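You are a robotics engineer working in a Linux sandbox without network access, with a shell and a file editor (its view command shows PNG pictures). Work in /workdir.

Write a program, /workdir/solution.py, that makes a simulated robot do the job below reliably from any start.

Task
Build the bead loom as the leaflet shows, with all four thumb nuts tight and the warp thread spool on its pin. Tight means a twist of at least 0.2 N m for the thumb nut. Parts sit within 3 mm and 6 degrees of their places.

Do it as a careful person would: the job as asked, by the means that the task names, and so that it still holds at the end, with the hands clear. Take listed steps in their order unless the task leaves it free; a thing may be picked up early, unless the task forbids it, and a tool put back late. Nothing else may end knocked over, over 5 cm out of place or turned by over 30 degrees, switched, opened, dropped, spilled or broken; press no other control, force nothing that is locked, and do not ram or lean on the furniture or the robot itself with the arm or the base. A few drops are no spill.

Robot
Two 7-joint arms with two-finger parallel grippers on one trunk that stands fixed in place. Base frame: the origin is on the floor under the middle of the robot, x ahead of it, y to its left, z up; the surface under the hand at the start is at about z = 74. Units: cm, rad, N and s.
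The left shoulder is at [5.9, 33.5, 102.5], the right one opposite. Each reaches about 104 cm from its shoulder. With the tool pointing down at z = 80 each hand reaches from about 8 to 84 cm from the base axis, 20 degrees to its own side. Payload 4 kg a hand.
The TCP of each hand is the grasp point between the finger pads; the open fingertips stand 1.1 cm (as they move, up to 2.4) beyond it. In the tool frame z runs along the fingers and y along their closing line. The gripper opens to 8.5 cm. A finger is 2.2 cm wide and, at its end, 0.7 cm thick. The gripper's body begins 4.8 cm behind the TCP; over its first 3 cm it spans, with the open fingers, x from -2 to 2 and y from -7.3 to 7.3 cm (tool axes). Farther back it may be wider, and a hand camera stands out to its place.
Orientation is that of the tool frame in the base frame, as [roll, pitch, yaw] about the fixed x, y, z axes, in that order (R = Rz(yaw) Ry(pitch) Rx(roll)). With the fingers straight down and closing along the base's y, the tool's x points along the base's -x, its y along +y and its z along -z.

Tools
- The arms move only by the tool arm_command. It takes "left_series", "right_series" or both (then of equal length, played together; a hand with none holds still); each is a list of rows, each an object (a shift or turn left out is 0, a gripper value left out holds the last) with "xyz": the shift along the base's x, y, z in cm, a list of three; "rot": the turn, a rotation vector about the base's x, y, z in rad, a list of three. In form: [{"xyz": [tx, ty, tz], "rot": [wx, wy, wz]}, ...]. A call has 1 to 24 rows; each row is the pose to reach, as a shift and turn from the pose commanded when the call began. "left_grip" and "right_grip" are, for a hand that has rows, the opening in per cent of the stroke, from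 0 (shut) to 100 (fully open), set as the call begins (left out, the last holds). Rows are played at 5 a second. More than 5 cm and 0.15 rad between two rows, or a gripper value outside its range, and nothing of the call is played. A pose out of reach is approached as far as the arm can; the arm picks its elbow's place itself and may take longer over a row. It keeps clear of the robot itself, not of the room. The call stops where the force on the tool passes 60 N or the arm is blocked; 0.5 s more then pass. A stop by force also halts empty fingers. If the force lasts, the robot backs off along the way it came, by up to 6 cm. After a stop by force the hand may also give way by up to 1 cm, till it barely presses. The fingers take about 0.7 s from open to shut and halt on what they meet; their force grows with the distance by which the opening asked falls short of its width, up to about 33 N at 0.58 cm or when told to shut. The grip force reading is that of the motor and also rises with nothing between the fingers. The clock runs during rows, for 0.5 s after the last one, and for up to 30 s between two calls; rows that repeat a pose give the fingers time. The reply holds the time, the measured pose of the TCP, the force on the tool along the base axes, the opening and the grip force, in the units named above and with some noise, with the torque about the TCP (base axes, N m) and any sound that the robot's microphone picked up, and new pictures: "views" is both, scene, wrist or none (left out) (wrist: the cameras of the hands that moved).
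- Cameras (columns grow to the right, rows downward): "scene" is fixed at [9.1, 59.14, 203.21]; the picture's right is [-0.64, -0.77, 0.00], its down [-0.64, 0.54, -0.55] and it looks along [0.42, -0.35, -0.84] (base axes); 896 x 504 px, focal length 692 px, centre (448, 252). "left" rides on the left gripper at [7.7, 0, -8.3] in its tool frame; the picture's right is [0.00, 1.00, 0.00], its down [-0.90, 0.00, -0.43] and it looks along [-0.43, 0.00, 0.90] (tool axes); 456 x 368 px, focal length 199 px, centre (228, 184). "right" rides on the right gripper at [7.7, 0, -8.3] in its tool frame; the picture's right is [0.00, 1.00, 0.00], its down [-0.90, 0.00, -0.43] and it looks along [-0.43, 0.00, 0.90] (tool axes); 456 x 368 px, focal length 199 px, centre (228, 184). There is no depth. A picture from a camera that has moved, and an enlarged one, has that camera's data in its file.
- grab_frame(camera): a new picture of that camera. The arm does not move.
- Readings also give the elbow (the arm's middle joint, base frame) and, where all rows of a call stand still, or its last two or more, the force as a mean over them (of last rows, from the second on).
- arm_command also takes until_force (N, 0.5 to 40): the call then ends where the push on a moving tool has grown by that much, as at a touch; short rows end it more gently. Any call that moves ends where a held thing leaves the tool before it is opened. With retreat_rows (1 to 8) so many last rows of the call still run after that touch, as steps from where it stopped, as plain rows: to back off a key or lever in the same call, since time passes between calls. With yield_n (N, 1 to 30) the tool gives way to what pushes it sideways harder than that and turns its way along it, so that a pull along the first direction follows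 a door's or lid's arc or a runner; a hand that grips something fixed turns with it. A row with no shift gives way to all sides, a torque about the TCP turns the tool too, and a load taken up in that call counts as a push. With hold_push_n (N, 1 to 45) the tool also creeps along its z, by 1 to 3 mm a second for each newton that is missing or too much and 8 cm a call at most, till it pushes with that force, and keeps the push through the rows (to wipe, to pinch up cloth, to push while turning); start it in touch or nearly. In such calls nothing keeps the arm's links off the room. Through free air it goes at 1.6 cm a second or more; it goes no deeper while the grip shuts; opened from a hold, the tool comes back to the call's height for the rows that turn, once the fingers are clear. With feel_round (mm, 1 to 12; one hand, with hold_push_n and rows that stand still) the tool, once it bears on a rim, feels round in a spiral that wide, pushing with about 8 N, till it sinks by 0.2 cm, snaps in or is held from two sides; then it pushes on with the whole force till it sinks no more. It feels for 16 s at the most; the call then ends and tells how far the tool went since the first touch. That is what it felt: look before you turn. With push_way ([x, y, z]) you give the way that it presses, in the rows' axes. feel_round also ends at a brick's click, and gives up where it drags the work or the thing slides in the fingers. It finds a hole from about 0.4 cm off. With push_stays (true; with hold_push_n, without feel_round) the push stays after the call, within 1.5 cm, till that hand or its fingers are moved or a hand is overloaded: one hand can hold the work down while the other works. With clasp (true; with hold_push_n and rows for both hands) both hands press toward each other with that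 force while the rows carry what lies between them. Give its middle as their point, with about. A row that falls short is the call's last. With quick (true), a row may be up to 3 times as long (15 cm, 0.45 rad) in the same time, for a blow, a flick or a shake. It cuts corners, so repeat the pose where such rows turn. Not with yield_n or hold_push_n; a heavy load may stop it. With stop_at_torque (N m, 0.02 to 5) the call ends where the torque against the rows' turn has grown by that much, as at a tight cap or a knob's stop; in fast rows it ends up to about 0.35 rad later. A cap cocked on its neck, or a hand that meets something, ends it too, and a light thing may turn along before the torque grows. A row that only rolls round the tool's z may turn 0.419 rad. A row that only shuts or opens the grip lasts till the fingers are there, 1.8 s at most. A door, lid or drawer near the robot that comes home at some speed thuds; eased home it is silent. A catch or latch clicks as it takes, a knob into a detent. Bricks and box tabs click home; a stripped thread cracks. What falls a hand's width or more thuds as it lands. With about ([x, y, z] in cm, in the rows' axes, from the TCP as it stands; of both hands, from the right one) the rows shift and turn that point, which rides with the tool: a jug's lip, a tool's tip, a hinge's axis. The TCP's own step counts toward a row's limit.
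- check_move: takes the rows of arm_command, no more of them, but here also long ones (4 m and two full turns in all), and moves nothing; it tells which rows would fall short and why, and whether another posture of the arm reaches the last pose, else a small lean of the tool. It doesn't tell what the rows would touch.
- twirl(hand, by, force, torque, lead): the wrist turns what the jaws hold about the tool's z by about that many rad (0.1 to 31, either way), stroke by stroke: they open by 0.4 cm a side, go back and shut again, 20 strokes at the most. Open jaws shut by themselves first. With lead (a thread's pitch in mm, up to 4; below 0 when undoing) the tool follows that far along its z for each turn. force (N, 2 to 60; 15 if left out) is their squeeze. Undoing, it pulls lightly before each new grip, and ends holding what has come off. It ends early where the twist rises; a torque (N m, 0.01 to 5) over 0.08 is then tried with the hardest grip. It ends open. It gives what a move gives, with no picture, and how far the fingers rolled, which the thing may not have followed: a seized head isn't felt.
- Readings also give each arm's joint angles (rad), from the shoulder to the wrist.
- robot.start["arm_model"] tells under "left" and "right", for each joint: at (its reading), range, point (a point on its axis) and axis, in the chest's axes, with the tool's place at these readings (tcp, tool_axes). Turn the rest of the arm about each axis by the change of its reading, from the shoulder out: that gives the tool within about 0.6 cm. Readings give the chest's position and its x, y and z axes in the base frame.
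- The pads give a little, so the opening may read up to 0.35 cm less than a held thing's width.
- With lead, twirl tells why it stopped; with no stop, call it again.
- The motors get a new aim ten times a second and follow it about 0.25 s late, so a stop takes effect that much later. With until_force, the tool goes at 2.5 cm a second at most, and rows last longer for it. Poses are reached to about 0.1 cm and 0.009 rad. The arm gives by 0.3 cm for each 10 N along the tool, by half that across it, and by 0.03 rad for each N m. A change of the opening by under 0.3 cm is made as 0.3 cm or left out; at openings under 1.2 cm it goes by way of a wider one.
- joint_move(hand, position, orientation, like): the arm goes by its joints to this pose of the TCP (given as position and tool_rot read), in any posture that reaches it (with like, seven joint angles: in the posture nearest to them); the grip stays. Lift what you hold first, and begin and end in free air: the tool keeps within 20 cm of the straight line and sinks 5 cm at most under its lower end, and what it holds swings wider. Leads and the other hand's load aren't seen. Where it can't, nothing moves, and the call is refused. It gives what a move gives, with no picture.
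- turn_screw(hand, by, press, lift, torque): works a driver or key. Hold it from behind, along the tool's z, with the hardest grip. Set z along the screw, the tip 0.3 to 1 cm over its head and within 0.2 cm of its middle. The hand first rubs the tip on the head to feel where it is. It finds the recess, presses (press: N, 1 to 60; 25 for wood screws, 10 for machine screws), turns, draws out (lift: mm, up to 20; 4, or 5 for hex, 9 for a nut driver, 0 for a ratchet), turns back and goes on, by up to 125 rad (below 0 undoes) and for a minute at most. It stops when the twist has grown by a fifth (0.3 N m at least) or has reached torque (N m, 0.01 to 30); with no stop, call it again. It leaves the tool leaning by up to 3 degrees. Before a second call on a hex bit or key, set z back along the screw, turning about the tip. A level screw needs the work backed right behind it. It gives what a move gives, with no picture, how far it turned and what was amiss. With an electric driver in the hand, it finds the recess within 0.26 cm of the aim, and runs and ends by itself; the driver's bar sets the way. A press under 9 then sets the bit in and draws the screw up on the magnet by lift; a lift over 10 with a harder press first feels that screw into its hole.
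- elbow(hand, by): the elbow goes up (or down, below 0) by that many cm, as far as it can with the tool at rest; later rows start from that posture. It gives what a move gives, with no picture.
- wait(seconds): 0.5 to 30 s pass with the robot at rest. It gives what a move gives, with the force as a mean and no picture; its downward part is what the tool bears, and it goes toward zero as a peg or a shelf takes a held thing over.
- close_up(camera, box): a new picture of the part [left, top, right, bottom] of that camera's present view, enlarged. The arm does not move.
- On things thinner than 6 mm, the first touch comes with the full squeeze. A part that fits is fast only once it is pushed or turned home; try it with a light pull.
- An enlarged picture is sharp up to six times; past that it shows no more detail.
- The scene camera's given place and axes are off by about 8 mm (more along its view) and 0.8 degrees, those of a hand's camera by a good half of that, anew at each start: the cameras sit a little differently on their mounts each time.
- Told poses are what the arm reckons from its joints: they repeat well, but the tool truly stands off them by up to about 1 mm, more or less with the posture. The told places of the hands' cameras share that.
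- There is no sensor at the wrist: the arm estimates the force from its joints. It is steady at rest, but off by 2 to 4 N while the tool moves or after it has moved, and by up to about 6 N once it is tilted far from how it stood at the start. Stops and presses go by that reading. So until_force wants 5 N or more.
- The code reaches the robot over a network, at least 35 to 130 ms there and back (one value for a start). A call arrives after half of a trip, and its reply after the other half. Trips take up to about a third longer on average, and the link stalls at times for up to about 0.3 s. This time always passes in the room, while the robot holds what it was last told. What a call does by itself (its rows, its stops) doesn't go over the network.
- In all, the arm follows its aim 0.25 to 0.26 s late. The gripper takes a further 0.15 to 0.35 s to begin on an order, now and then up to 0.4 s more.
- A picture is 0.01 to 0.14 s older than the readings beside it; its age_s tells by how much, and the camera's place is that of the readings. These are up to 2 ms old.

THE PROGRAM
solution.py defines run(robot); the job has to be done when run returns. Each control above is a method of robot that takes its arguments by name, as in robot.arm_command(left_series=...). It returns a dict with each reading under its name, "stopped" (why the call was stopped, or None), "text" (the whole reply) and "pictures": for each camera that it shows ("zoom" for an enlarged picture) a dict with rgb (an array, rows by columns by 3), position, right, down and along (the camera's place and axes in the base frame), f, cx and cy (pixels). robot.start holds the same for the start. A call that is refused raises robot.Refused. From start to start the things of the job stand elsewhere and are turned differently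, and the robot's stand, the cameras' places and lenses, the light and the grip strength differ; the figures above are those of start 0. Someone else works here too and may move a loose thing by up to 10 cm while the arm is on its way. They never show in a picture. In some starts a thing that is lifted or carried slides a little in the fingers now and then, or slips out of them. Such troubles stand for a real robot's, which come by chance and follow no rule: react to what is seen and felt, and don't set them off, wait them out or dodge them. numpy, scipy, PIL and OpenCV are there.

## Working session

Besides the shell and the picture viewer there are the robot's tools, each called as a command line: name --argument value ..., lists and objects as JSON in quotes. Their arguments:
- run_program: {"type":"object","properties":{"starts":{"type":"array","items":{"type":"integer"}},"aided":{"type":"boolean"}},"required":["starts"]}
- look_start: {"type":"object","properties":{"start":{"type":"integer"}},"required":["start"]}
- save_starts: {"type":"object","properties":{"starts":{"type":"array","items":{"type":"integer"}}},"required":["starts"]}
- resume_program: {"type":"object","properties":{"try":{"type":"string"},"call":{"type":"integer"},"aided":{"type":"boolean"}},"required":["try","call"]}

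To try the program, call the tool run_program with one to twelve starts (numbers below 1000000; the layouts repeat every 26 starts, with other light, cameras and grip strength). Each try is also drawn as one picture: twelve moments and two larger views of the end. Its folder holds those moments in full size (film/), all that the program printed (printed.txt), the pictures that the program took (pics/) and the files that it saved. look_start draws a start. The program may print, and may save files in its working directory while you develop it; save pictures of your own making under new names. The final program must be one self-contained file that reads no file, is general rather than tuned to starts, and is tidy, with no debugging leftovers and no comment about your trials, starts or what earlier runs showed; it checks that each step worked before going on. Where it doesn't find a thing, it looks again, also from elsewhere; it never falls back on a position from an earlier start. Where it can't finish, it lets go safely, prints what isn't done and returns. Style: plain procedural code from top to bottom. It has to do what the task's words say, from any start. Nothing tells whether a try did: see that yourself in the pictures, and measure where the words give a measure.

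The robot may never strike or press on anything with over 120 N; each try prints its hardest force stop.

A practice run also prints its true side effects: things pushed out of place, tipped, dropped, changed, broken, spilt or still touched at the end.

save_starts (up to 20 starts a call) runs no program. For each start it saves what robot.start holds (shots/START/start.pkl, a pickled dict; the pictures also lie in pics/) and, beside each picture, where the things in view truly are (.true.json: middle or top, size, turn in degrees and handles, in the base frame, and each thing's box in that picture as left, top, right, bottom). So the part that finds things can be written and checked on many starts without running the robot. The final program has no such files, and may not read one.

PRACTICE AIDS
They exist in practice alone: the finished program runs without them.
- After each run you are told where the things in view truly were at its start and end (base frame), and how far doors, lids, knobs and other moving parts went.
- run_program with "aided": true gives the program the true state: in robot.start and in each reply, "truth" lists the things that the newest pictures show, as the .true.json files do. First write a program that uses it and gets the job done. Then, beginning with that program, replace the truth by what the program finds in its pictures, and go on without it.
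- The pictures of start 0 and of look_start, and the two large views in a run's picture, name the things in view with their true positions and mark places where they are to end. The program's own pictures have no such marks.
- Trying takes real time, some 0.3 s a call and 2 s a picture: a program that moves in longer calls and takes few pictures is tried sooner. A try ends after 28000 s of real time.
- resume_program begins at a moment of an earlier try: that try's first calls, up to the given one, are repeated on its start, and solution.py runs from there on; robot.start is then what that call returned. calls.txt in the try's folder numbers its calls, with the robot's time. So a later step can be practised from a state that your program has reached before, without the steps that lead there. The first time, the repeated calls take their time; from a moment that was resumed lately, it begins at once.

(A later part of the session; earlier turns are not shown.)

```bash
cd /workdir && for r in runs/015_*; do echo "== $r"; grep -E "twirl|hard stroke" $r/log.txt | cut -c1-250; done
```

```text
== runs/015_start27
[272 602]    twirl [67.75 16.93 84.13] 83.81 None 12.915 5 [([67.7, 16.9, 82.1], 161.0)]
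[275 673]    twirl [67.75 16.92 83.87] 83.81 None 16.581 6 [([67.7, 16.9, 81.8], -68.0)]
[278 698]    twirl [67.78 16.97 83.93] 83.81 the twist at the wrist rose to the torque asked for 3.386 3 [([67.7, 16.9, 81.8], 78.0)]
[281 708]    hard stroke [([67.7, 16.9, 81.8], 70.0)]
[283 721]    twirl [67.76 16.87 83.96] 83.81 the twist at the wrist rose to the torque asked for 0.035 2 [([67.7, 16.9, 81.8], 70.0)]
[286 729]    hard stroke [([67.7, 16.9, 81.8], 69.0)]
[314 834]    twirl [67.33  7.99 84.15] 83.81 None 12.915 5 [([67.3, 8.0, 82.1], 115.0)]
[317 905]    twirl [67.33  7.99 83.85] 83.81 None 16.581 6 [([67.3, 8.0, 81.8], -116.0)]
[320 931]    twirl [67.36  8.01 83.9 ] 83.81 the twist at the wrist rose to the torque asked for 3.368 3 [([67.3, 8.0, 81.8], 20.0)]
[323 940]    hard stroke [([67.3, 8.0, 81.8], 13.0)]
[325 954]    twirl [67.34  7.96 83.99] 83.81 the twist at the wrist rose to the torque asked for 0.035 2 [([67.3, 8.0, 81.8], 13.0)]
[328 963]    hard stroke [([67.3, 8.0, 81.8], 12.0)]
[384 1129]    twirl [58.83 17.5  84.13] 83.81 None 13.265 5 [([58.9, 17.5, 82.1], 44.0)]
[387 1202]    twirl [58.86 17.46 84.05] 83.81 None 16.93 6 [([58.8, 17.5, 81.8], 154.0)]
[390 1227]    twirl [58.86 17.48 83.79] 83.81 the twist at the wrist rose to the torque asked for 2.897 3 [([58.8, 17.5, 81.8], -20.0)]
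[393 1236]    hard stroke [([58.8, 17.5, 81.8], -27.0)]
[395 1250]    twirl [58.84 17.44 84.  ] 83.81 the twist at the wrist rose to the torque asked for 0.017 2 [([58.8, 17.5, 81.8], -27.0)]
[398 1258]    hard stroke [([58.8, 17.5, 81.8], -28.0)]
[457 1427]    twirl [58.41  8.49 84.21] 83.81 None 13.09 5 [([58.4, 8.5, 82.1], -26.0)]
[460 1501]    twirl [58.37  8.47 83.91] 83.81 None 16.93 6 [([58.3, 8.5, 81.8], 83.0)]
[463 1536]    twirl [58.31  8.38 83.91] 83.81 the twist at the wrist rose to the torque asked for 3.56 4 [([58.3, 8.5, 81.8], -106.0)]
[466 1545]    hard stroke [([58.3, 8.5, 81.8], -113.0)]
[468 1558]    twirl [58.37  8.38 84.01] 83.81 the twist at the wrist rose to the torque asked for 0.017 2 [([58.3, 8.5, 81.8], -113.0)]
[471 1566]    hard stroke [([58.3, 8.5, 81.8], -114.0)]
== runs/015_start30
[302 659]    twirl [71.99 16.4  83.96] 83.81 None 12.915 5 [([72.0, 16.3, 82.1], 69.0)]
[305 731]    twirl [71.99 16.4  83.8 ] 83.81 None 16.581 6 [([72.0, 16.3, 81.8], -161.0)]
[308 767]    twirl [71.97 16.39 83.9 ] 83.81 the twist at the wrist rose to the torque asked for 3.456 3 [([72.0, 16.3, 81.8], -15.0)]
[311 773]    hard stroke [([72.0, 16.3, 81.8], -17.0)]
[313 788]    twirl [71.94 16.34 83.96] 83.81 the twist at the wrist rose to the torque asked for 0.279 2 [([72.0, 16.3, 81.8], -17.0)]
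[316 797]    hard stroke [([72.0, 16.3, 81.8], -18.0)]
[344 902]    twirl [71.07  7.55 84.05] 83.80 None 12.741 5 [([71.1, 7.5, 82.1], 151.0)]
[347 974]    twirl [70.96  7.56 83.76] 83.80 None 16.406 6 [([71.1, 7.5, 81.9], -68.0)]
[350 1041]    twirl [71.04  7.56 83.91] 83.80 the twist at the wrist rose to the torque asked for 7.208 8 [([71.1, 7.5, 81.8], 46.0)]
[353 1049]    hard stroke [([71.1, 7.5, 81.8], 46.0)]
[355 1122]    twirl [71.05  7.54 83.89] 83.80 the twist at the wrist rose to the torque asked for 8.639 8 [([71.1, 7.5, 81.8], 42.0)]
[358 1129]    hard stroke [([71.1, 7.5, 81.8], 42.0)]
[386 1234]    twirl [63.12 17.48 84.  ] 83.81 None 13.09 5 [([63.1, 17.4, 82.1], -118.0)]
[389 1306]    twirl [63.11 17.52 83.64] 83.81 None 16.755 6 [([63.1, 17.4, 81.8], 1.0)]
[392 1332]    twirl [63.06 17.54 83.99] 83.81 the twist at the wrist rose to the torque asked for 3.718 3 [([63.1, 17.4, 81.8], 162.0)]
[395 1342]    hard stroke [([63.1, 17.4, 81.8], 161.0)]
[397 1357]    twirl [63.06 17.56 83.98] 83.81 the twist at the wrist rose to the torque asked for 0.436 2 [([63.1, 17.4, 81.8], 161.0)]
[400 1366]    hard stroke [([63.1, 17.4, 81.8], 160.0)]
[443 1513]    twirl [61.96  8.5  84.09] 83.81 None 15.882 6 [([62.0, 8.5, 82.1], 72.0)]
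[446 1584]    twirl [61.96  8.52 83.64] 83.81 None 16.406 6 [([62.0, 8.5, 81.8], -147.0)]
[449 1621]    twirl [62.01  8.55 83.94] 83.81 the twist at the wrist rose to the torque asked for 4.067 4 [([62.0, 8.5, 81.8], 145.0)]
[452 1628]    hard stroke [([62.0, 8.5, 81.8], 145.0)]
[454 1641]    twirl [62.02  8.51 83.92] 83.81 the twist at the wrist rose to the torque asked for 0.035 2 [([62.0, 8.5, 81.8], 145.0)]
[457 1650]    hard stroke [([62.0, 8.5, 81.8], 144.0)]
== runs/015_start31
[336 743]    twirl [70.19  7.81 84.  ] 83.80 None 12.915 5 [([70.2, 7.8, 82.1], -179.0)]
[339 815]    twirl [70.2   7.82 83.72] 83.80 None 16.406 6 [([70.3, 7.8, 81.9], -37.0)]
[342 874]    twirl [70.22  7.85 83.92] 83.80 the twist at the wrist rose to the torque asked for 7.226 7 [([70.3, 7.8, 81.8], 76.0)]
[345 882]    hard stroke [([70.3, 7.8, 81.8], 75.0)]
[347 899]    twirl [70.23  7.82 83.92] 83.80 the twist at the wrist rose to the torque asked for 1.03 2 [([70.2, 7.8, 81.8], 74.0)]
[350 909]    hard stroke [([70.2, 7.8, 81.8], 74.0)]
[394 1048]    twirl [69.48 16.88 84.19] 83.81 None 12.915 5 [([69.5, 16.8, 82.1], 142.0)]
[397 1121]    twirl [69.54 16.87 83.61] 83.81 None 16.581 6 [([69.5, 16.9, 81.8], -85.0)]
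[400 1147]    twirl [69.52 16.92 84.  ] 83.81 the twist at the wrist rose to the torque asked for 3.56 3 [([69.5, 16.9, 81.8], 53.0)]
[403 1157]    hard stroke [([69.5, 16.9, 81.8], 49.0)]
[405 1171]    twirl [69.47 16.93 83.99] 83.81 the twist at the wrist rose to the torque asked for 0.035 2 [([69.5, 16.9, 81.8], 49.0)]
[408 1179]    hard stroke [([69.5, 16.9, 81.8], 48.0)]
[466 1368]    twirl [61.21  7.22 83.98] 83.81 None 16.232 6 [([61.2, 7.2, 82.1], -13.0)]
[469 1440]    twirl [61.17  7.19 83.75] 83.81 None 16.755 6 [([61.2, 7.2, 81.8], 107.0)]
[472 1494]    twirl [61.2   7.3  83.98] 83.81 the twist at the wrist rose to the torque asked for 5.323 5 [([61.2, 7.1, 81.8], 84.0)]
[475 1504]    hard stroke [([61.2, 7.2, 81.8], 84.0)]
[477 1517]    twirl [61.17  7.25 83.94] 83.81 the twist at the wrist rose to the torque asked for 0.035 2 [([61.2, 7.2, 81.8], 83.0)]
[480 1525]    hard stroke [([61.2, 7.2, 81.8], 83.0)]
[522 1656]    twirl [60.35 16.2  84.01] 83.81 None 13.265 5 [([60.4, 16.2, 82.1], -163.0)]
[525 1728]    twirl [60.28 16.24 83.76] 83.81 None 16.93 6 [([60.4, 16.2, 81.8], -53.0)]
[528 1755]    twirl [60.3  16.13 83.98] 83.81 the twist at the wrist rose to the torque asked for 3.508 3 [([60.4, 16.2, 81.8], 124.0)]
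[531 1764]    hard stroke [([60.4, 16.2, 81.8], 122.0)]
[533 1779]    twirl [60.33 16.19 83.97] 83.81 the twist at the wrist rose to the torque asked for 0.297 2 [([60.4, 16.2, 81.8], 122.0)]
[536 1787]    hard stroke [([60.4, 16.2, 81.8], 121.0)]
== runs/015_start36
[265 582]    twirl [70.36  6.18 83.92] 83.80 None 12.741 5 [([70.3, 6.1, 82.1], -17.0)]
[268 654]    twirl [70.32  6.2  83.75] 83.80 None 16.406 6 [([70.3, 6.1, 81.9], 120.0)]
[271 723]    twirl [70.34  6.18 83.84] 83.80 None 8.552 6 [([70.4, 6.1, 81.8], -113.0)]
[273 803]    twirl [70.36  6.14 83.91] 83.80 None 11.327 8 [([70.4, 6.1, 81.8], -117.0)]
[275 843]    twirl [70.39  6.23 83.96] 83.80 the twist at the wrist rose to the torque asked for 5.149 4 [([70.4, 6.1, 81.8], -118.0)]
[278 852]    hard stroke [([70.4, 6.1, 81.8], -119.0)]
[280 918]    twirl [70.2   6.18 83.91] 83.80 None 11.362 6 [([70.4, 6.2, 81.8], -121.0)]
[284 930]    hard stroke [([70.4, 6.2, 81.8], -121.0)]
[286 993]    twirl [70.37  6.25 84.12] 83.80 None 7.051 7 [([70.4, 6.2, 81.8], -123.0)]
[289 1002]    hard stroke [([70.4, 6.2, 81.8], -123.0)]
[291 1074]    twirl [70.31  6.26 83.95] 83.80 None 11.345 7 [([70.4, 6.2, 81.8], -125.0)]
[295 1086]    hard stroke [([70.4, 6.2, 81.8], -125.0)]
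[323 1191]    twirl [70.31 15.31 83.98] 83.81 None 12.915 5 [([70.3, 15.2, 82.1], -164.0)]
[326 1263]    twirl [70.27 15.27 83.78] 83.81 None 16.581 6 [([70.3, 15.3, 81.8], -36.0)]
[329 1336]    twirl [70.33 15.28 83.94] 83.81 None 8.378 8 [([70.3, 15.3, 81.8], 100.0)]
[331 1401]    twirl [70.41 15.31 83.88] 83.81 None 13.439 5 [([70.3, 15.3, 81.8], 96.0)]
[334 1500]    twirl [70.31 15.25 83.7 ] 83.81 None 13.299 8 [([70.3, 15.3, 81.8], 93.0)]
[336 1568]    twirl [70.42 15.35 84.02] 83.81 None 9.46 6 [([70.3, 15.3, 81.8], 91.0)]
[338 1654]    twirl [70.33 15.23 83.98] 83.81 None 11.694 8 [([70.3, 15.3, 81.8], 89.0)]
[340 1693]    twirl [70.33 15.34 83.94] 83.81 the twist at the wrist rose to the torque asked for 5.934 4 [([70.3, 15.3, 81.8], 89.0)]
[343 1703]    hard stroke [([70.3, 15.3, 81.8], 89.0)]
[372 1825]    twirl [61.41  6.28 84.12] 83.81 None 16.057 6 [([61.4, 6.3, 82.1], 124.0)]
[375 1896]    twirl [61.45  6.28 83.67] 83.81 None 16.406 6 [([61.4, 6.3, 81.8], -95.0)]
[378 1970]    twirl [61.38  6.28 84.  ] 83.81 the twist at the wrist rose to the torque asked for 8.221 8 [([61.4, 6.3, 81.8], -150.0)]
[381 1977]    hard stroke [([61.4, 6.3, 81.8], -150.0)]
[383 2027]    twirl [61.39  6.26 83.9 ] 83.81 the twist at the wrist rose to the torque asked for 4.206 5 [([61.4, 6.3, 81.8], -153.0)]
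[386 2033]    hard stroke [([61.4, 6.3, 81.8], -153.0)]
[429 2169]    twirl [61.35 15.32 84.07] 83.81 None 13.265 5 [([61.3, 15.3, 82.1], 103.0)]
[432 2242]    twirl [61.3  15.36 83.66] 83.81 None 16.755 6 [([61.3, 15.3, 81.8], -139.0)]
[435 2332]    twirl [61.29 15.34 83.99] 83.81 None 8.866 9 [([61.3, 15.3, 81.8], 30.0)]
[437 2382]    twirl [61.32 15.42 84.02] 83.81 the twist at the wrist rose to the torque asked for 5.393 6 [([61.3, 15.3, 81.8], 28.0)]
[440 2391]    hard stroke [([61.3, 15.3, 81.8], 27.0)]
[442 2461]    twirl [61.36 15.42 84.02] 83.81 None 11.711 7 [([61.3, 15.3, 81.8], 25.0)]
[446 2473]    hard stroke [([61.3, 15.3, 81.8], 24.0)]
[448 2521]    twirl [61.25 15.37 83.94] 83.81 the twist at the wrist rose to the torque asked for 2.513 6 [([61.3, 15.3, 81.8], 24.0)]
[451 2529]    hard stroke [([61.2, 15.3, 81.8], 23.0)]
== runs/015_start37
[257 562]    twirl [63.81 -4.36 84.13] 83.80 None 13.09 5 [([63.8, -4.3, 82.1], -23.0)]
[260 635]    twirl [63.75 -4.33 83.76] 83.80 None 16.581 6 [([63.8, -4.3, 81.8], 108.0)]
[263 660]    twirl [63.79 -4.27 83.86] 83.80 the twist at the wrist rose to the torque asked for 3.368 3 [([63.8, -4.3, 81.8], -107.0)]
[266 670]    hard stroke [([63.8, -4.3, 81.8], -122.0)]
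[268 683]    twirl [63.72 -4.27 83.96] 83.80 the twist at the wrist rose to the torque asked for 0.017 2 [([63.8, -4.4, 81.8], -122.0)]
[271 692]    hard stroke [([63.8, -4.4, 81.8], -123.0)]
[300 804]    twirl [63.34  4.57 84.19] 83.81 None 12.915 5 [([63.4, 4.7, 82.1], -157.0)]
[303 876]    twirl [63.44  4.54 83.92] 83.81 None 16.581 6 [([63.4, 4.7, 81.8], -28.0)]
[306 902]    twirl [63.35  4.53 83.9 ] 83.81 the twist at the wrist rose to the torque asked for 3.368 3 [([63.4, 4.7, 81.8], 111.0)]
[309 911]    hard stroke [([63.4, 4.7, 81.8], 104.0)]
[311 924]    twirl [63.41  4.62 84.03] 83.81 the twist at the wrist rose to the torque asked for 0.035 2 [([63.4, 4.7, 81.8], 104.0)]
[314 933]    hard stroke [([63.4, 4.7, 81.8], 103.0)]
[385 1129]    twirl [54.73 -4.71 84.09] 83.81 None 13.439 5 [([54.8, -4.7, 82.1], 136.0)]
[388 1202]    twirl [54.79 -4.69 83.75] 83.81 None 16.93 6 [([54.8, -4.7, 81.8], -113.0)]
[391 1228]    twirl [54.82 -4.72 83.96] 83.81 the twist at the wrist rose to the torque asked for 2.915 3 [([54.7, -4.7, 81.8], 70.0)]
[394 1236]    hard stroke [([54.7, -4.7, 81.8], 56.0)]
[396 1249]    twirl [54.79 -4.73 84.01] 83.81 the twist at the wrist rose to the torque asked for 0.017 2 [([54.7, -4.7, 81.8], 55.0)]
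[399 1257]    hard stroke [([54.7, -4.7, 81.8], 54.0)]
[509 1540]    twirl [54.3   4.27 84.18] 83.81 None 13.265 5 [([54.3, 4.3, 82.1], 69.0)]
[512 1612]    twirl [54.33  4.3  83.84] 83.81 None 16.755 6 [([54.3, 4.3, 81.8], -172.0)]
[515 1638]    twirl [54.32  4.24 83.99] 83.81 the twist at the wrist rose to the torque asked for 3.526 3 [([54.3, 4.3, 81.8], -18.0)]
[518 1647]    hard stroke [([54.3, 4.3, 81.8], -29.0)]
[520 1661]    twirl [54.38  4.24 83.99] 83.81 the twist at the wrist rose to the torque asked for 0.017 2 [([54.3, 4.3, 81.8], -29.0)]
[523 1669]    hard stroke [([54.3, 4.3, 81.8], -30.0)]
== runs/015_start40
[266 575]    twirl [68.49 10.58 83.97] 83.80 None 12.915 5 [([68.5, 10.5, 82.1], -85.0)]
[269 647]    twirl [68.54 10.54 83.91] 83.80 None 16.581 6 [([68.5, 10.6, 81.8], 45.0)]
[272 682]    twirl [68.52 10.56 83.92] 83.80 the twist at the wrist rose to the torque asked for 3.613 4 [([68.5, 10.6, 81.8], -172.0)]
[275 692]    hard stroke [([68.5, 10.6, 81.8], -178.0)]
[277 705]    twirl [68.45 10.56 84.01] 83.80 the twist at the wrist rose to the torque asked for 0.017 2 [([68.5, 10.6, 81.8], -179.0)]
[280 714]    hard stroke [([68.5, 10.6, 81.8], -179.0)]
[308 819]    twirl [67.93 19.62 83.99] 83.81 None 13.09 5 [([68.0, 19.6, 82.1], -25.0)]
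[311 892]    twirl [68.03 19.66 83.77] 83.81 None 16.755 6 [([68.0, 19.6, 81.8], 94.0)]
[314 926]    twirl [68.01 19.6  83.97] 83.81 the twist at the wrist rose to the torque asked for 3.613 4 [([68.0, 19.6, 81.8], -120.0)]
[317 936]    hard stroke [([68.0, 19.6, 81.8], -124.0)]
[319 949]    twirl [68.01 19.65 83.99] 83.81 the twist at the wrist rose to the torque asked for 0.0 2 [([68.0, 19.6, 81.8], -124.0)]
[322 958]    hard stroke [([68.0, 19.6, 81.8], -125.0)]
[350 1062]    twirl [59.63 10.08 84.07] 83.81 None 13.265 5 [([59.6, 10.1, 82.1], 87.0)]
[353 1136]    twirl [59.63 10.1  83.75] 83.81 None 16.755 6 [([59.6, 10.1, 81.8], -151.0)]
[356 1162]    twirl [59.66 10.23 83.92] 83.81 the twist at the wrist rose to the torque asked for 3.508 3 [([59.6, 10.1, 81.8], 4.0)]
[359 1171]    hard stroke [([59.6, 10.1, 81.8], -2.0)]
[361 1184]    twirl [59.61 10.25 83.97] 83.81 the twist at the wrist rose to the torque asked for 0.035 2 [([59.6, 10.1, 81.8], -2.0)]
[364 1193]    hard stroke [([59.6, 10.1, 81.8], -3.0)]
[392 1300]    twirl [59.13 19.22 84.14] 83.81 None 13.265 5 [([59.1, 19.2, 82.1], 29.0)]
[395 1372]    twirl [59.13 19.17 83.73] 83.81 None 16.93 6 [([59.1, 19.2, 81.8], 139.0)]
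[398 1397]    twirl [59.1  19.21 83.92] 83.81 the twist at the wrist rose to the torque asked for 2.897 3 [([59.1, 19.2, 81.8], -39.0)]
[401 1406]    hard stroke [([59.1, 19.2, 81.8], -48.0)]
[403 1419]    twirl [59.11 19.19 84.03] 83.81 the twist at the wrist rose to the torque asked for 0.035 2 [([59.1, 19.2, 81.8], -49.0)]
[406 1428]    hard stroke [([59.1, 19.2, 81.8], -49.0)]
== runs/015_start43
[279 598]    twirl [72.47 10.92 84.05] 83.80 None 12.741 5 [([72.5, 10.9, 82.1], 20.0)]
[282 669]    twirl [72.49 10.92 83.78] 83.80 None 16.406 6 [([72.5, 10.9, 81.9], 162.0)]
[285 703]    twirl [72.52 10.9  83.95] 83.80 the twist at the wrist rose to the torque asked for 4.067 4 [([72.5, 10.9, 81.8], -82.0)]
[288 710]    hard stroke [([72.5, 10.9, 81.8], -85.0)]
[290 723]    twirl [72.49 10.91 83.97] 83.80 the twist at the wrist rose to the torque asked for 0.017 2 [([72.5, 10.9, 81.8], -85.0)]
[293 731]    hard stroke [([72.5, 10.9, 81.8], -86.0)]
[321 836]    twirl [71.06 19.82 84.1 ] 83.81 None 12.915 5 [([71.1, 19.8, 82.1], -64.0)]
[324 907]    twirl [71.08 19.83 83.72] 83.81 None 16.581 6 [([71.1, 19.8, 81.9], 68.0)]
[327 942]    twirl [71.08 19.8  84.02] 83.81 the twist at the wrist rose to the torque asked for 4.032 4 [([71.1, 19.8, 81.8], -165.0)]
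[330 949]    hard stroke [([71.1, 19.8, 81.8], -167.0)]
[332 964]    twirl [71.09 19.81 83.91] 83.81 the twist at the wrist rose to the torque asked for 0.75 2 [([71.1, 19.8, 81.8], -168.0)]
[335 974]    hard stroke [([71.1, 19.8, 81.8], -169.0)]
[363 1078]    twirl [63.8   9.46 84.1 ] 83.81 None 13.09 5 [([63.7, 9.4, 82.1], 55.0)]
[366 1151]    twirl [63.77  9.46 83.78] 83.81 None 16.755 6 [([63.7, 9.4, 81.8], 174.0)]
[369 1178]    twirl [63.71  9.47 83.92] 83.81 the twist at the wrist rose to the torque asked for 3.77 3 [([63.7, 9.4, 81.8], -28.0)]
[372 1187]    hard stroke [([63.7, 9.4, 81.8], -31.0)]
[374 1204]    twirl [63.71  9.5  83.99] 83.81 the twist at the wrist rose to the torque asked for 0.733 2 [([63.7, 9.4, 81.8], -31.0)]
[377 1212]    hard stroke [([63.7, 9.4, 81.8], -32.0)]
[405 1317]    twirl [62.1  18.32 84.27] 83.81 None 13.265 5 [([62.1, 18.3, 82.1], 33.0)]
[408 1389]    twirl [62.11 18.34 83.7 ] 83.81 None 16.755 6 [([62.1, 18.3, 81.8], 152.0)]
[411 1414]    twirl [62.11 18.22 83.94] 83.81 the twist at the wrist rose to the torque asked for 3.421 3 [([62.1, 18.3, 81.8], -38.0)]
[414 1423]    hard stroke [([62.1, 18.3, 81.8], -42.0)]
[416 1436]    twirl [62.11 18.23 83.94] 83.81 the twist at the wrist rose to the torque asked for 0.035 2 [([62.1, 18.3, 81.8], -42.0)]
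[419 1444]    hard stroke [([62.1, 18.3, 81.8], -43.0)]
== runs/015_start47
[353 722]    twirl [67.64 -1.2  83.99] 83.81 None 12.915 5 [([67.7, -1.2, 82.1], 74.0)]
[356 794]    twirl [67.67 -1.25 83.75] 83.81 None 16.406 6 [([67.7, -1.2, 81.9], -147.0)]
[359 831]    twirl [67.73 -1.18 83.96] 83.81 the twist at the wrist rose to the torque asked for 3.962 4 [([67.7, -1.2, 81.8], -27.0)]
[362 838]    hard stroke [([67.7, -1.2, 81.8], -28.0)]
[364 855]    twirl [67.68 -1.21 83.9 ] 83.81 the twist at the wrist rose to the torque asked for 0.75 2 [([67.7, -1.2, 81.8], -29.0)]
[367 863]    hard stroke [([67.7, -1.2, 81.8], -29.0)]
[396 973]    twirl [64.9   7.23 84.09] 83.80 None 12.915 5 [([64.9, 7.3, 82.1], 172.0)]
[399 1045]    twirl [64.87  7.24 83.77] 83.80 None 16.581 6 [([64.9, 7.3, 81.8], -57.0)]
[402 1117]    twirl [64.84  7.25 83.89] 83.80 None 8.378 8 [([64.9, 7.3, 81.8], 77.0)]
[404 1137]    twirl [64.87  7.25 83.88] 83.80 the twist at the wrist rose to the torque asked for 0.75 2 [([64.9, 7.3, 81.8], 77.0)]
[407 1143]    hard stroke [([64.9, 7.3, 81.8], 76.0)]
[409 1190]    twirl [64.87  7.25 84.05] 83.80 the twist at the wrist rose to the torque asked for 2.443 6 [([64.9, 7.3, 81.8], 74.0)]
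[412 1199]    hard stroke [([64.9, 7.3, 81.8], 74.0)]
[440 1304]    twirl [59.04 -4.12 84.02] 83.81 None 12.915 5 [([59.1, -4.1, 82.1], 44.0)]
[443 1375]    twirl [59.06 -4.15 83.7 ] 83.81 None 16.581 6 [([59.1, -4.1, 81.8], 174.0)]
[446 1410]    twirl [59.   -4.12 83.97] 83.81 the twist at the wrist rose to the torque asked for 4.014 4 [([59.1, -4.1, 81.8], -47.0)]
[449 1417]    hard stroke [([59.1, -4.1, 81.8], -48.0)]
[451 1468]    twirl [58.99 -4.16 84.07] 83.81 the twist at the wrist rose to the torque asked for 3.194 7 [([59.1, -4.1, 81.8], -51.0)]
[454 1476]    hard stroke [([59.1, -4.1, 81.8], -52.0)]
[482 1581]    twirl [56.24  4.32 84.21] 83.81 None 13.265 5 [([56.3, 4.4, 82.1], -119.0)]
[485 1653]    twirl [56.29  4.25 83.78] 83.81 None 16.93 6 [([56.3, 4.4, 81.8], -10.0)]
[488 1680]    twirl [56.24  4.37 84.  ] 83.81 the twist at the wrist rose to the torque asked for 3.491 3 [([56.3, 4.4, 81.8], 155.0)]
[491 1689]    hard stroke [([56.3, 4.4, 81.8], 154.0)]
[493 1719]    twirl [56.18  4.32 84.01] 83.81 the twist at the wrist rose to the torque asked for 2.601 4 [([56.3, 4.4, 81.8], 156.0)]
[496 1726]    hard stroke [([56.3, 4.4, 81.8], 154.0)]
```

View /workdir/runs/015_start43/film.png

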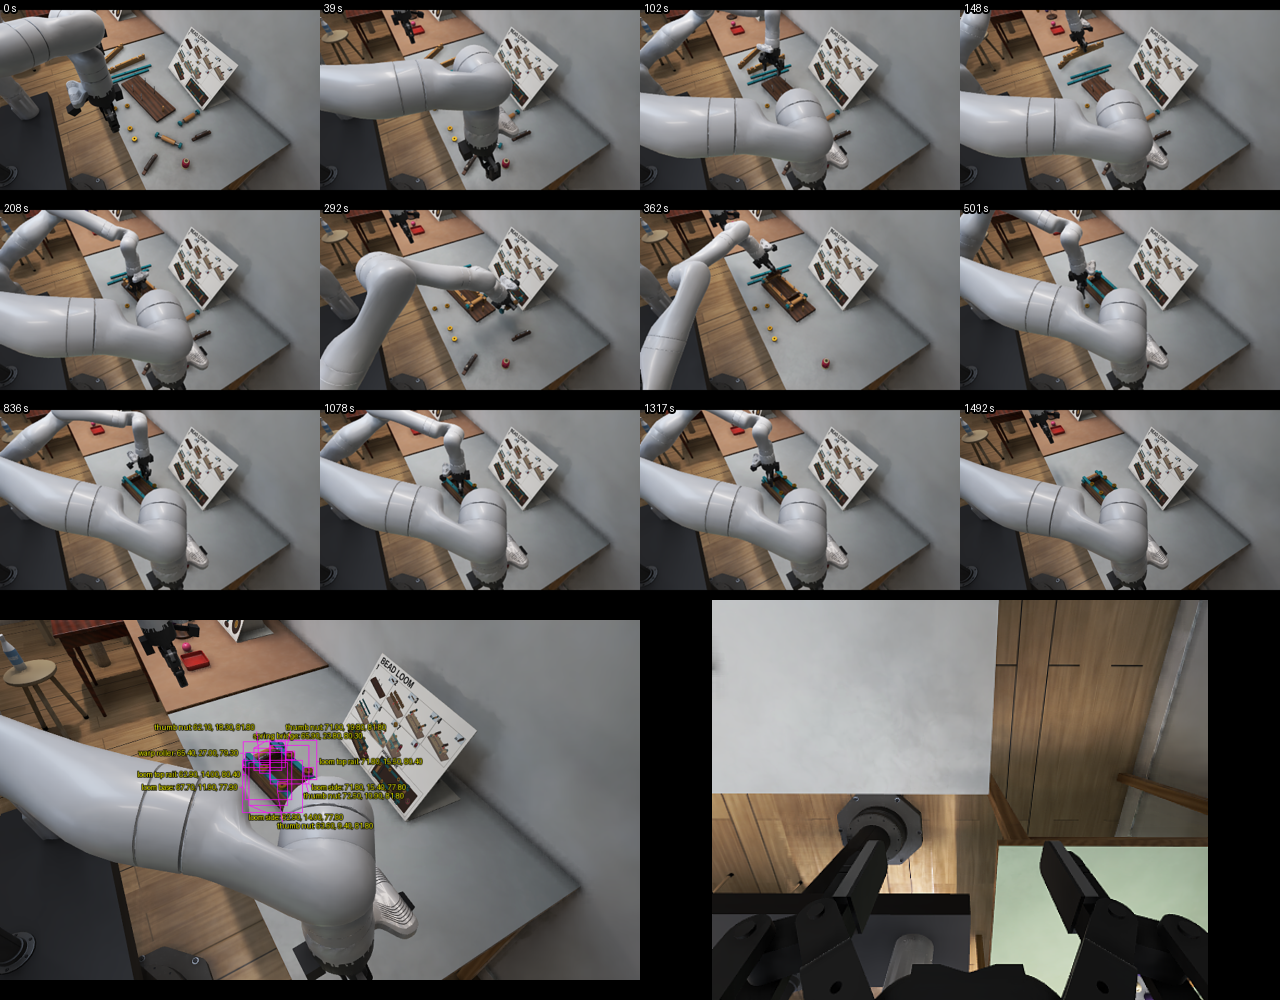

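```bash
cd /workdir && sed -n '1,75p' runs/015_start31/log.txt | cut -c1-200
```

```text
[24 57] leaflet 0.82
[24 57]    found [('side', 0.94), ('side', 0.89), ('rail', 0.98), ('rail', 0.97), ('roller', 0.95), ('roller', 0.95), ('bridge', 0.93), ('bridge', 0.92), ('spool', 0.75), ('nut', 0.85), ('nut', 0.84),
[33 100] mount left [-0.075 -0.04  -0.337] [-0.005  0.004  0.006]
[42 124] mount right [-0.23   0.211  0.413] [-0.009  0.005  0.007]
[42 124] fit side left cost 0.45 [69.233 50.224 76.   ] -> [69.852 11.685] 3.4000000000000004 2.6
[46 135]    seen side 0.94 [69.233 50.211 76.   ] [ 0.    -0.013  0.   ]
[50 144]    grip left side 1.6 [ 0.021 -0.011  0.027] [-0.    -0.001 -0.   ] [-0.435, 1.002, -0.316, 1.178, 0.3, 0.859, 0.087]
[53 150]    held 0.86 0.89 [0.224 0.316] -0.051 [0.082 0.082 0.012] w 1.6
[55 152]    held 0.86 0.91 [0.207 0.304] -0.049 [0.083 0.083 0.013] w 1.6
[55 152]    loom 0.93 0.94 0.93 [0.127 0.024] -0.0001 [0.019 0.019]
[57 154]    held 0.80 0.91 [ 0.251 -0.178] -0.058 [0.086 0.087 0.013] w 1.6
[57 154]    loom 0.93 0.93 0.93 [-0.003  0.006] 0.0002 [0.019 0.013]
[59 156]    miss [0.061 0.061] [ 0.002  0.003 -0.002]
[60 157]    pushed 0 left 6.57 [0.041 0.001] [-1.3 -1.   0. ]
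[62 166]    pushed 0.2 left 0.53 [0.001 0.071] [-0.7 -2.5 -1. ]
[64 173]    pushed 0.35 left 0.51 [-0.009  0.101] [-1.  -0.6 -0.5]
[66 180]    pushed 0.35 left 0.49 [0.041 0.081] [-0.8 -0.4 -0.7]
[69 185]    held 0.83 0.89 [ 0.253 -0.107] -0.055 [0.086 0.088 0.013] w 1.6
[69 185]    loom 0.94 0.94 0.94 [ 0.177 -0.043] 0.0035 [0.108 0.017]
[71 187]    miss [0.043 0.036] [-0.006 -0.002  0.002]
[72 193]    pushed 0 left 0.49 [ 0.013 -0.054] [-2.4  0.4  1.1]
[74 200]    pushed 0.2 left 0.48 [ 0.003 -0.044] [-1.1  0.   0.3]
[76 206]    pushed 0.35 left 0.46 [-0.027 -0.034] [-0.9 -0.7  0.1]
[78 213]    pushed 0.35 left 0.44 [-0.007 -0.024] [0.  1.7 0.2]
[79 216] Trying again: the side doesn't go in.
[82 222]    held 0.84 0.85 [ 0.138 -0.166] -0.036 [0.091 0.095 0.014] w 1.6
[84 226]    put [0.082 0.06  0.42 ] 1.6 [-0.321, 0.956, -0.188, 1.236, 0.19, 0.815, -0.007]
[86 229] fit side left cost 0.00 [69. 47. 76.] -> [69.842 12.002] 3.4000000000000004 2.6
[89 233]    seen side 0.95 [68.921 47.08  76.   ] [-0.079  0.08   0.   ]
[93 242]    grip left side 1.6 [ 0.015 -0.049 -0.012] [ 0. -0.  0.] [-0.291, 1.063, -0.168, 0.99, 0.166, 1.101, 0.023]
[96 247]    held 0.79 0.86 [0.34  0.323] -0.042 [0.096 0.082 0.011] w 1.6
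[98 249]    held 0.80 0.85 [0.361 0.343] -0.042 [0.108 0.092 0.013] w 1.6
[98 249]    loom 0.98 0.98 0.98 [ 0.107 -0.027] 0.0013 [0.029 0.016]
[100 251]    held 0.79 0.87 [0.375 0.358] -0.044 [0.1   0.084 0.012] w 1.6
[100 251]    loom 0.80 0.80 0.80 [-0.002  0.006] 0.0002 [0.031 0.013]
[102 254]    miss [ 0.005 -0.01 ] [-0.    -0.001 -0.004]
[103 259]    pushed 0 left 0.52 [ 0.005 -0.03 ] [-1.1  0.4 -0.2]
[105 266]    pushed 0.2 left 0.52 [ 0.005 -0.03 ] [-0.7 -0.2 -0.1]
[107 272]    pushed 0.35 left 0.50 [ 0.035 -0.06 ] [-1.3 -0.1 -0.3]
[109 279]    pushed 0.35 left 0.48 [-0.035 -0.03 ] [-0.9 -1.1  0. ]
[112 284]    held 0.81 0.88 [ 0.41  -0.087] -0.051 [0.105 0.088 0.012] w 1.6
[112 284]    loom 0.72 0.73 0.72 [0.006 0.014] 0.0016 [2.   0.02]
[114 286]    miss [0.01  0.038] [ 0.002 -0.002  0.002]
[115 292]    pushed 0 left 0.49 [-0.     0.058] [-1.2  0.1  2.3]
[117 298]    pushed 0.2 left 0.48 [0.04  0.018] [-1.6 -0.1  0.4]
[119 305]    pushed 0.35 left 0.46 [0.03  0.008] [-0.7  0.6 -1.3]
[121 312]    pushed 0.35 left 0.44 [ 0.05  -0.052] [-1.7  0.5 -0.9]
[122 315] Trying again: the side doesn't go in.
[125 322]    held 0.74 0.81 [ 0.258 -0.144] -0.034 [0.102 0.089 0.012] w 1.6
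[127 327]    put [0.105 0.028 0.45 ] 1.6 [-0.267, 1.056, -0.11, 0.981, 0.105, 1.108, 0.052]
[129 329] fit side left cost 0.90 [76.728 42.657 76.   ] -> [69.839 12.127] 3.4000000000000004 2.6
[132 333]    seen side 0.86 [76.668 42.654 76.   ] [-0.06  -0.004 -0.   ]
[136 342]    grip left side 1.6 [-0.014  0.035  0.072] [0.004 0.    0.   ] [-0.15, 1.009, -0.054, 1.147, 0.108, 0.689, -0.143]
[139 348]    held 0.92 0.91 [0.232 0.209] -0.048 [0.067 0.077 0.015] w 1.6
[141 350]    held 0.95 0.95 [0.279 0.269] -0.057 [0.067 0.077 0.015] w 1.6
[141 350]    loom 0.83 0.83 0.83 [ 0.213 -0.028] 0.0006 [0.025 0.018]
[143 352]    held 0.95 0.94 [0.282 0.27 ] -0.058 [0.068 0.077 0.015] w 1.6
[143 352]    loom 0.83 0.83 0.83 [-0.013 -0.001] -0.0002 [0.024 0.014]
[145 355]    miss [ 0.031 -0.011] [-0.002  0.     0.   ]
[146 361]    pushed 0 left 0.02 [-0.009 -0.021] [-0.5 -0.3  0.3]
[150 366]    loom 0.95 0.95 0.95 [-0.017 -0.004] 0.0002 [0.042 0.008]
[150 366]    seated 0.92 [-0.013  0.027  0.   ] [ 0. -0. -0.]
[150 366] fit side left cost 0.00 [68.821 47.073 76.   ] -> [60.888 11.574] 3.4000000000000004 2.6
[153 371]    seen side 0.94 [68.932 47.07  76.   ] [ 0.111 -0.003  0.   ]
[157 380]    grip left side 1.6 [ 0.01  -0.019 -0.002] [ 0.002 -0.002  0.002] [-0.251, 1.056, -0.072, 0.988, 0.072, 1.101, 0.065]
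[160 385]    held 0.64 0.69 [0.397 0.328] -0.045 [0.106 0.088 0.012] w 1.6
[162 388]    held 0.65 0.71 [0.322 0.257] -0.036 [0.088 0.076 0.011] w 1.6
[162 388]    loom 0.96 0.96 0.96 [0.065 0.012] -0.0008 [0.015 0.012]
[164 390]    held 0.66 0.75 [0.363 0.295] -0.041 [0.093 0.079 0.011] w 1.6
[164 390]    loom 0.97 0.97 0.97 [-0.003 -0.008] -0.0003 [0.014 0.009]
[166 392]    miss [ 0.   -0.04] [ 0.     0.002 -0.002]
[167 398]    pushed 0 left -0.00 [ 0.   -0.07] [-0.4 -1.6  0. ]
[171 403]    loom 0.86 0.87 0.86 [-0.132 -0.003] 0.0012 [0.044 0.007]
[171 403]    seated 0.78 [-0.179  0.022  0.   ] [-0.     0.     0.002]
[171 403] fit roller right cost 0.45 [ 64.488 -33.857  75.269] -> [66.408 -0.583] 4.2 3.4
```

```bash
cd /workdir && grep -n -E "loom|twirl|hard|seated|grip" runs/015_start36/log.txt | sed -n '52,200p' | cut -c1-170
```

```text
127:[275 843]    twirl [70.39  6.23 83.96] 83.80 the twist at the wrist rose to the torque asked for 5.149 4 [([70.4, 6.1, 81.8], -118.0)]
128:[278 852]    hard stroke [([70.4, 6.1, 81.8], -119.0)]
129:[280 918]    twirl [70.2   6.18 83.91] 83.80 None 11.362 6 [([70.4, 6.2, 81.8], -121.0)]
130:[284 930]    hard stroke [([70.4, 6.2, 81.8], -121.0)]
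131:[286 993]    twirl [70.37  6.25 84.12] 83.80 None 7.051 7 [([70.4, 6.2, 81.8], -123.0)]
132:[289 1002]    hard stroke [([70.4, 6.2, 81.8], -123.0)]
133:[291 1074]    twirl [70.31  6.26 83.95] 83.80 None 11.345 7 [([70.4, 6.2, 81.8], -125.0)]
134:[295 1086]    hard stroke [([70.4, 6.2, 81.8], -125.0)]
135:[300 1091]    loom 0.89 0.90 0.89 [ 0.057 -0.074] 0.0053 [0.013 0.008]
136:[300 1091]    seated 0.83 [-0.048 -0.044  0.14 ] [ 0. -0. -0.]
139:[307 1104]    grip left nut 2.6 [-0.032 -0.023  0.016] [ 0.003 -0.    -0.004] [0.679, 1.058, -0.021, 1.025, 0.023, 1.059, -0.035]
142:[312 1113]    loom 0.81 0.80 0.81 [ 0.007 -0.052] -0.0048 [0.009 0.009]
144:[314 1115]    loom 0.83 0.83 0.83 [0.005 0.013] 0.0009 [0.007 0.008]
150:[323 1191]    twirl [70.31 15.31 83.98] 83.81 None 12.915 5 [([70.3, 15.2, 82.1], -164.0)]
151:[326 1263]    twirl [70.27 15.27 83.78] 83.81 None 16.581 6 [([70.3, 15.3, 81.8], -36.0)]
152:[329 1336]    twirl [70.33 15.28 83.94] 83.81 None 8.378 8 [([70.3, 15.3, 81.8], 100.0)]
153:[331 1401]    twirl [70.41 15.31 83.88] 83.81 None 13.439 5 [([70.3, 15.3, 81.8], 96.0)]
154:[334 1500]    twirl [70.31 15.25 83.7 ] 83.81 None 13.299 8 [([70.3, 15.3, 81.8], 93.0)]
155:[336 1568]    twirl [70.42 15.35 84.02] 83.81 None 9.46 6 [([70.3, 15.3, 81.8], 91.0)]
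156:[338 1654]    twirl [70.33 15.23 83.98] 83.81 None 11.694 8 [([70.3, 15.3, 81.8], 89.0)]
157:[340 1693]    twirl [70.33 15.34 83.94] 83.81 the twist at the wrist rose to the torque asked for 5.934 4 [([70.3, 15.3, 81.8], 89.0)]
158:[343 1703]    hard stroke [([70.3, 15.3, 81.8], 89.0)]
159:[348 1708]    loom 0.85 0.84 0.85 [0.046 0.012] 0.0014 [0.016 0.009]
160:[348 1708]    seated 0.63 [ 0.039 -0.002  0.089] [-0. -0. -0.]
163:[356 1725]    grip right nut 2.55 [0.053 0.017 0.026] [ 0.001  0.002 -0.002] [0.325, 0.892, 0.093, 1.419, -0.096, 0.834, 0.101]
166:[361 1734]    loom 0.91 0.91 0.91 [-0.035 -0.14 ] 0.0000 [0.012 0.007]
168:[363 1736]    loom 0.91 0.91 0.91 [ 0.003 -0.001] -0.0001 [0.01  0.005]
174:[372 1825]    twirl [61.41  6.28 84.12] 83.81 None 16.057 6 [([61.4, 6.3, 82.1], 124.0)]
175:[375 1896]    twirl [61.45  6.28 83.67] 83.81 None 16.406 6 [([61.4, 6.3, 81.8], -95.0)]
176:[378 1970]    twirl [61.38  6.28 84.  ] 83.81 the twist at the wrist rose to the torque asked for 8.221 8 [([61.4, 6.3, 81.8], -150.0)]
177:[381 1977]    hard stroke [([61.4, 6.3, 81.8], -150.0)]
178:[383 2027]    twirl [61.39  6.26 83.9 ] 83.81 the twist at the wrist rose to the torque asked for 4.206 5 [([61.4, 6.3, 81.8], -153.0)]
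179:[386 2033]    hard stroke [([61.4, 6.3, 81.8], -153.0)]
180:[391 2038]    loom 0.89 0.89 0.89 [-0.015  0.039] -0.0013 [0.01  0.007]
181:[391 2038]    seated 0.89 [ 0.012  0.054 -0.019] [-0.  0.  0.]
184:[399 2058]    grip left nut 2.6 [ 0.058 -0.002 -0.053] [-0.002 -0.001 -0.002] [0.311, 1.11, 0.157, 1.011, -0.047, 0.59, -0.241]
188:[413 2083]    grip left nut 2.6 [-0.034  0.024  0.016] [-0.004 -0.     0.002] [0.093, 1.082, 0.164, 0.972, -0.166, 1.096, -0.483]
191:[418 2090]    loom 0.86 0.88 0.86 [0.126 0.059] -0.0015 [0.009 0.011]
193:[420 2092]    loom 0.87 0.88 0.87 [-0.002  0.019] -0.0009 [0.007 0.009]
199:[429 2169]    twirl [61.35 15.32 84.07] 83.81 None 13.265 5 [([61.3, 15.3, 82.1], 103.0)]
200:[432 2242]    twirl [61.3  15.36 83.66] 83.81 None 16.755 6 [([61.3, 15.3, 81.8], -139.0)]
201:[435 2332]    twirl [61.29 15.34 83.99] 83.81 None 8.866 9 [([61.3, 15.3, 81.8], 30.0)]
202:[437 2382]    twirl [61.32 15.42 84.02] 83.81 the twist at the wrist rose to the torque asked for 5.393 6 [([61.3, 15.3, 81.8], 28.0)]
203:[440 2391]    hard stroke [([61.3, 15.3, 81.8], 27.0)]
204:[442 2461]    twirl [61.36 15.42 84.02] 83.81 None 11.711 7 [([61.3, 15.3, 81.8], 25.0)]
205:[446 2473]    hard stroke [([61.3, 15.3, 81.8], 24.0)]
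206:[448 2521]    twirl [61.25 15.37 83.94] 83.81 the twist at the wrist rose to the torque asked for 2.513 6 [([61.3, 15.3, 81.8], 24.0)]
207:[451 2529]    hard stroke [([61.2, 15.3, 81.8], 23.0)]
208:[456 2535]    loom 0.76 0.75 0.76 [0.032 0.055] 0.0031 [0.014 0.009]
209:[456 2535]    seated 0.71 [0.05  0.017 0.054] [ 0.  0. -0.]
212:[463 2549]    grip left spool 2.99 [-0.049  0.03  -0.029] [-0.003  0.001 -0.004] [0.257, 1.119, -0.112, 1.044, 0.0, 0.389, 0.169]
214:[466 2555]    loom 0.76 0.76 0.76 [0.   0.05] -0.0011 [0.013 0.01 ]
216:[468 2558]    loom 0.80 0.80 0.80 [ 0.016 -0.002] -0.0006 [0.01  0.007]
219:[475 2570]    loom 0.75 0.75 0.75 [0.015 0.013] -0.0000 [0.012 0.01 ]
220:[475 2570]    seated 0.38 [-0.134  0.002  0.007] [-0.  0. -0.]
221:[479 2581]    loom 0.80 0.79 0.80 [ 0.002 -0.018] 0.0002 [0.008 0.007]
222:[479 2581]    seated 0.73 [-0.082  0.04   0.288] [-0.    -0.    -0.001]
226:[487 2598]    grip right spool 3.15 [ 0.004  0.006 -0.   ] [-0.001 -0.002  0.   ] [0.382, 1.049, -0.066, 0.927, 0.063, 1.168, 0.126]
229:[492 2603]    loom 0.85 0.86 0.85 [-0.118 -0.104] -0.0008 [0.009 0.009]
231:[494 2605]    loom 0.87 0.87 0.87 [-0.009 -0.011] 0.0001 [0.007 0.007]
234:[501 2617]    loom 0.86 0.86 0.86 [0.019 0.03 ] 0.0006 [0.012 0.015]
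235:[501 2617]    seated 0.91 [-0.046 -0.014  0.151] [-0.    -0.     0.001]
236:[501 2617] The loom is built.
```

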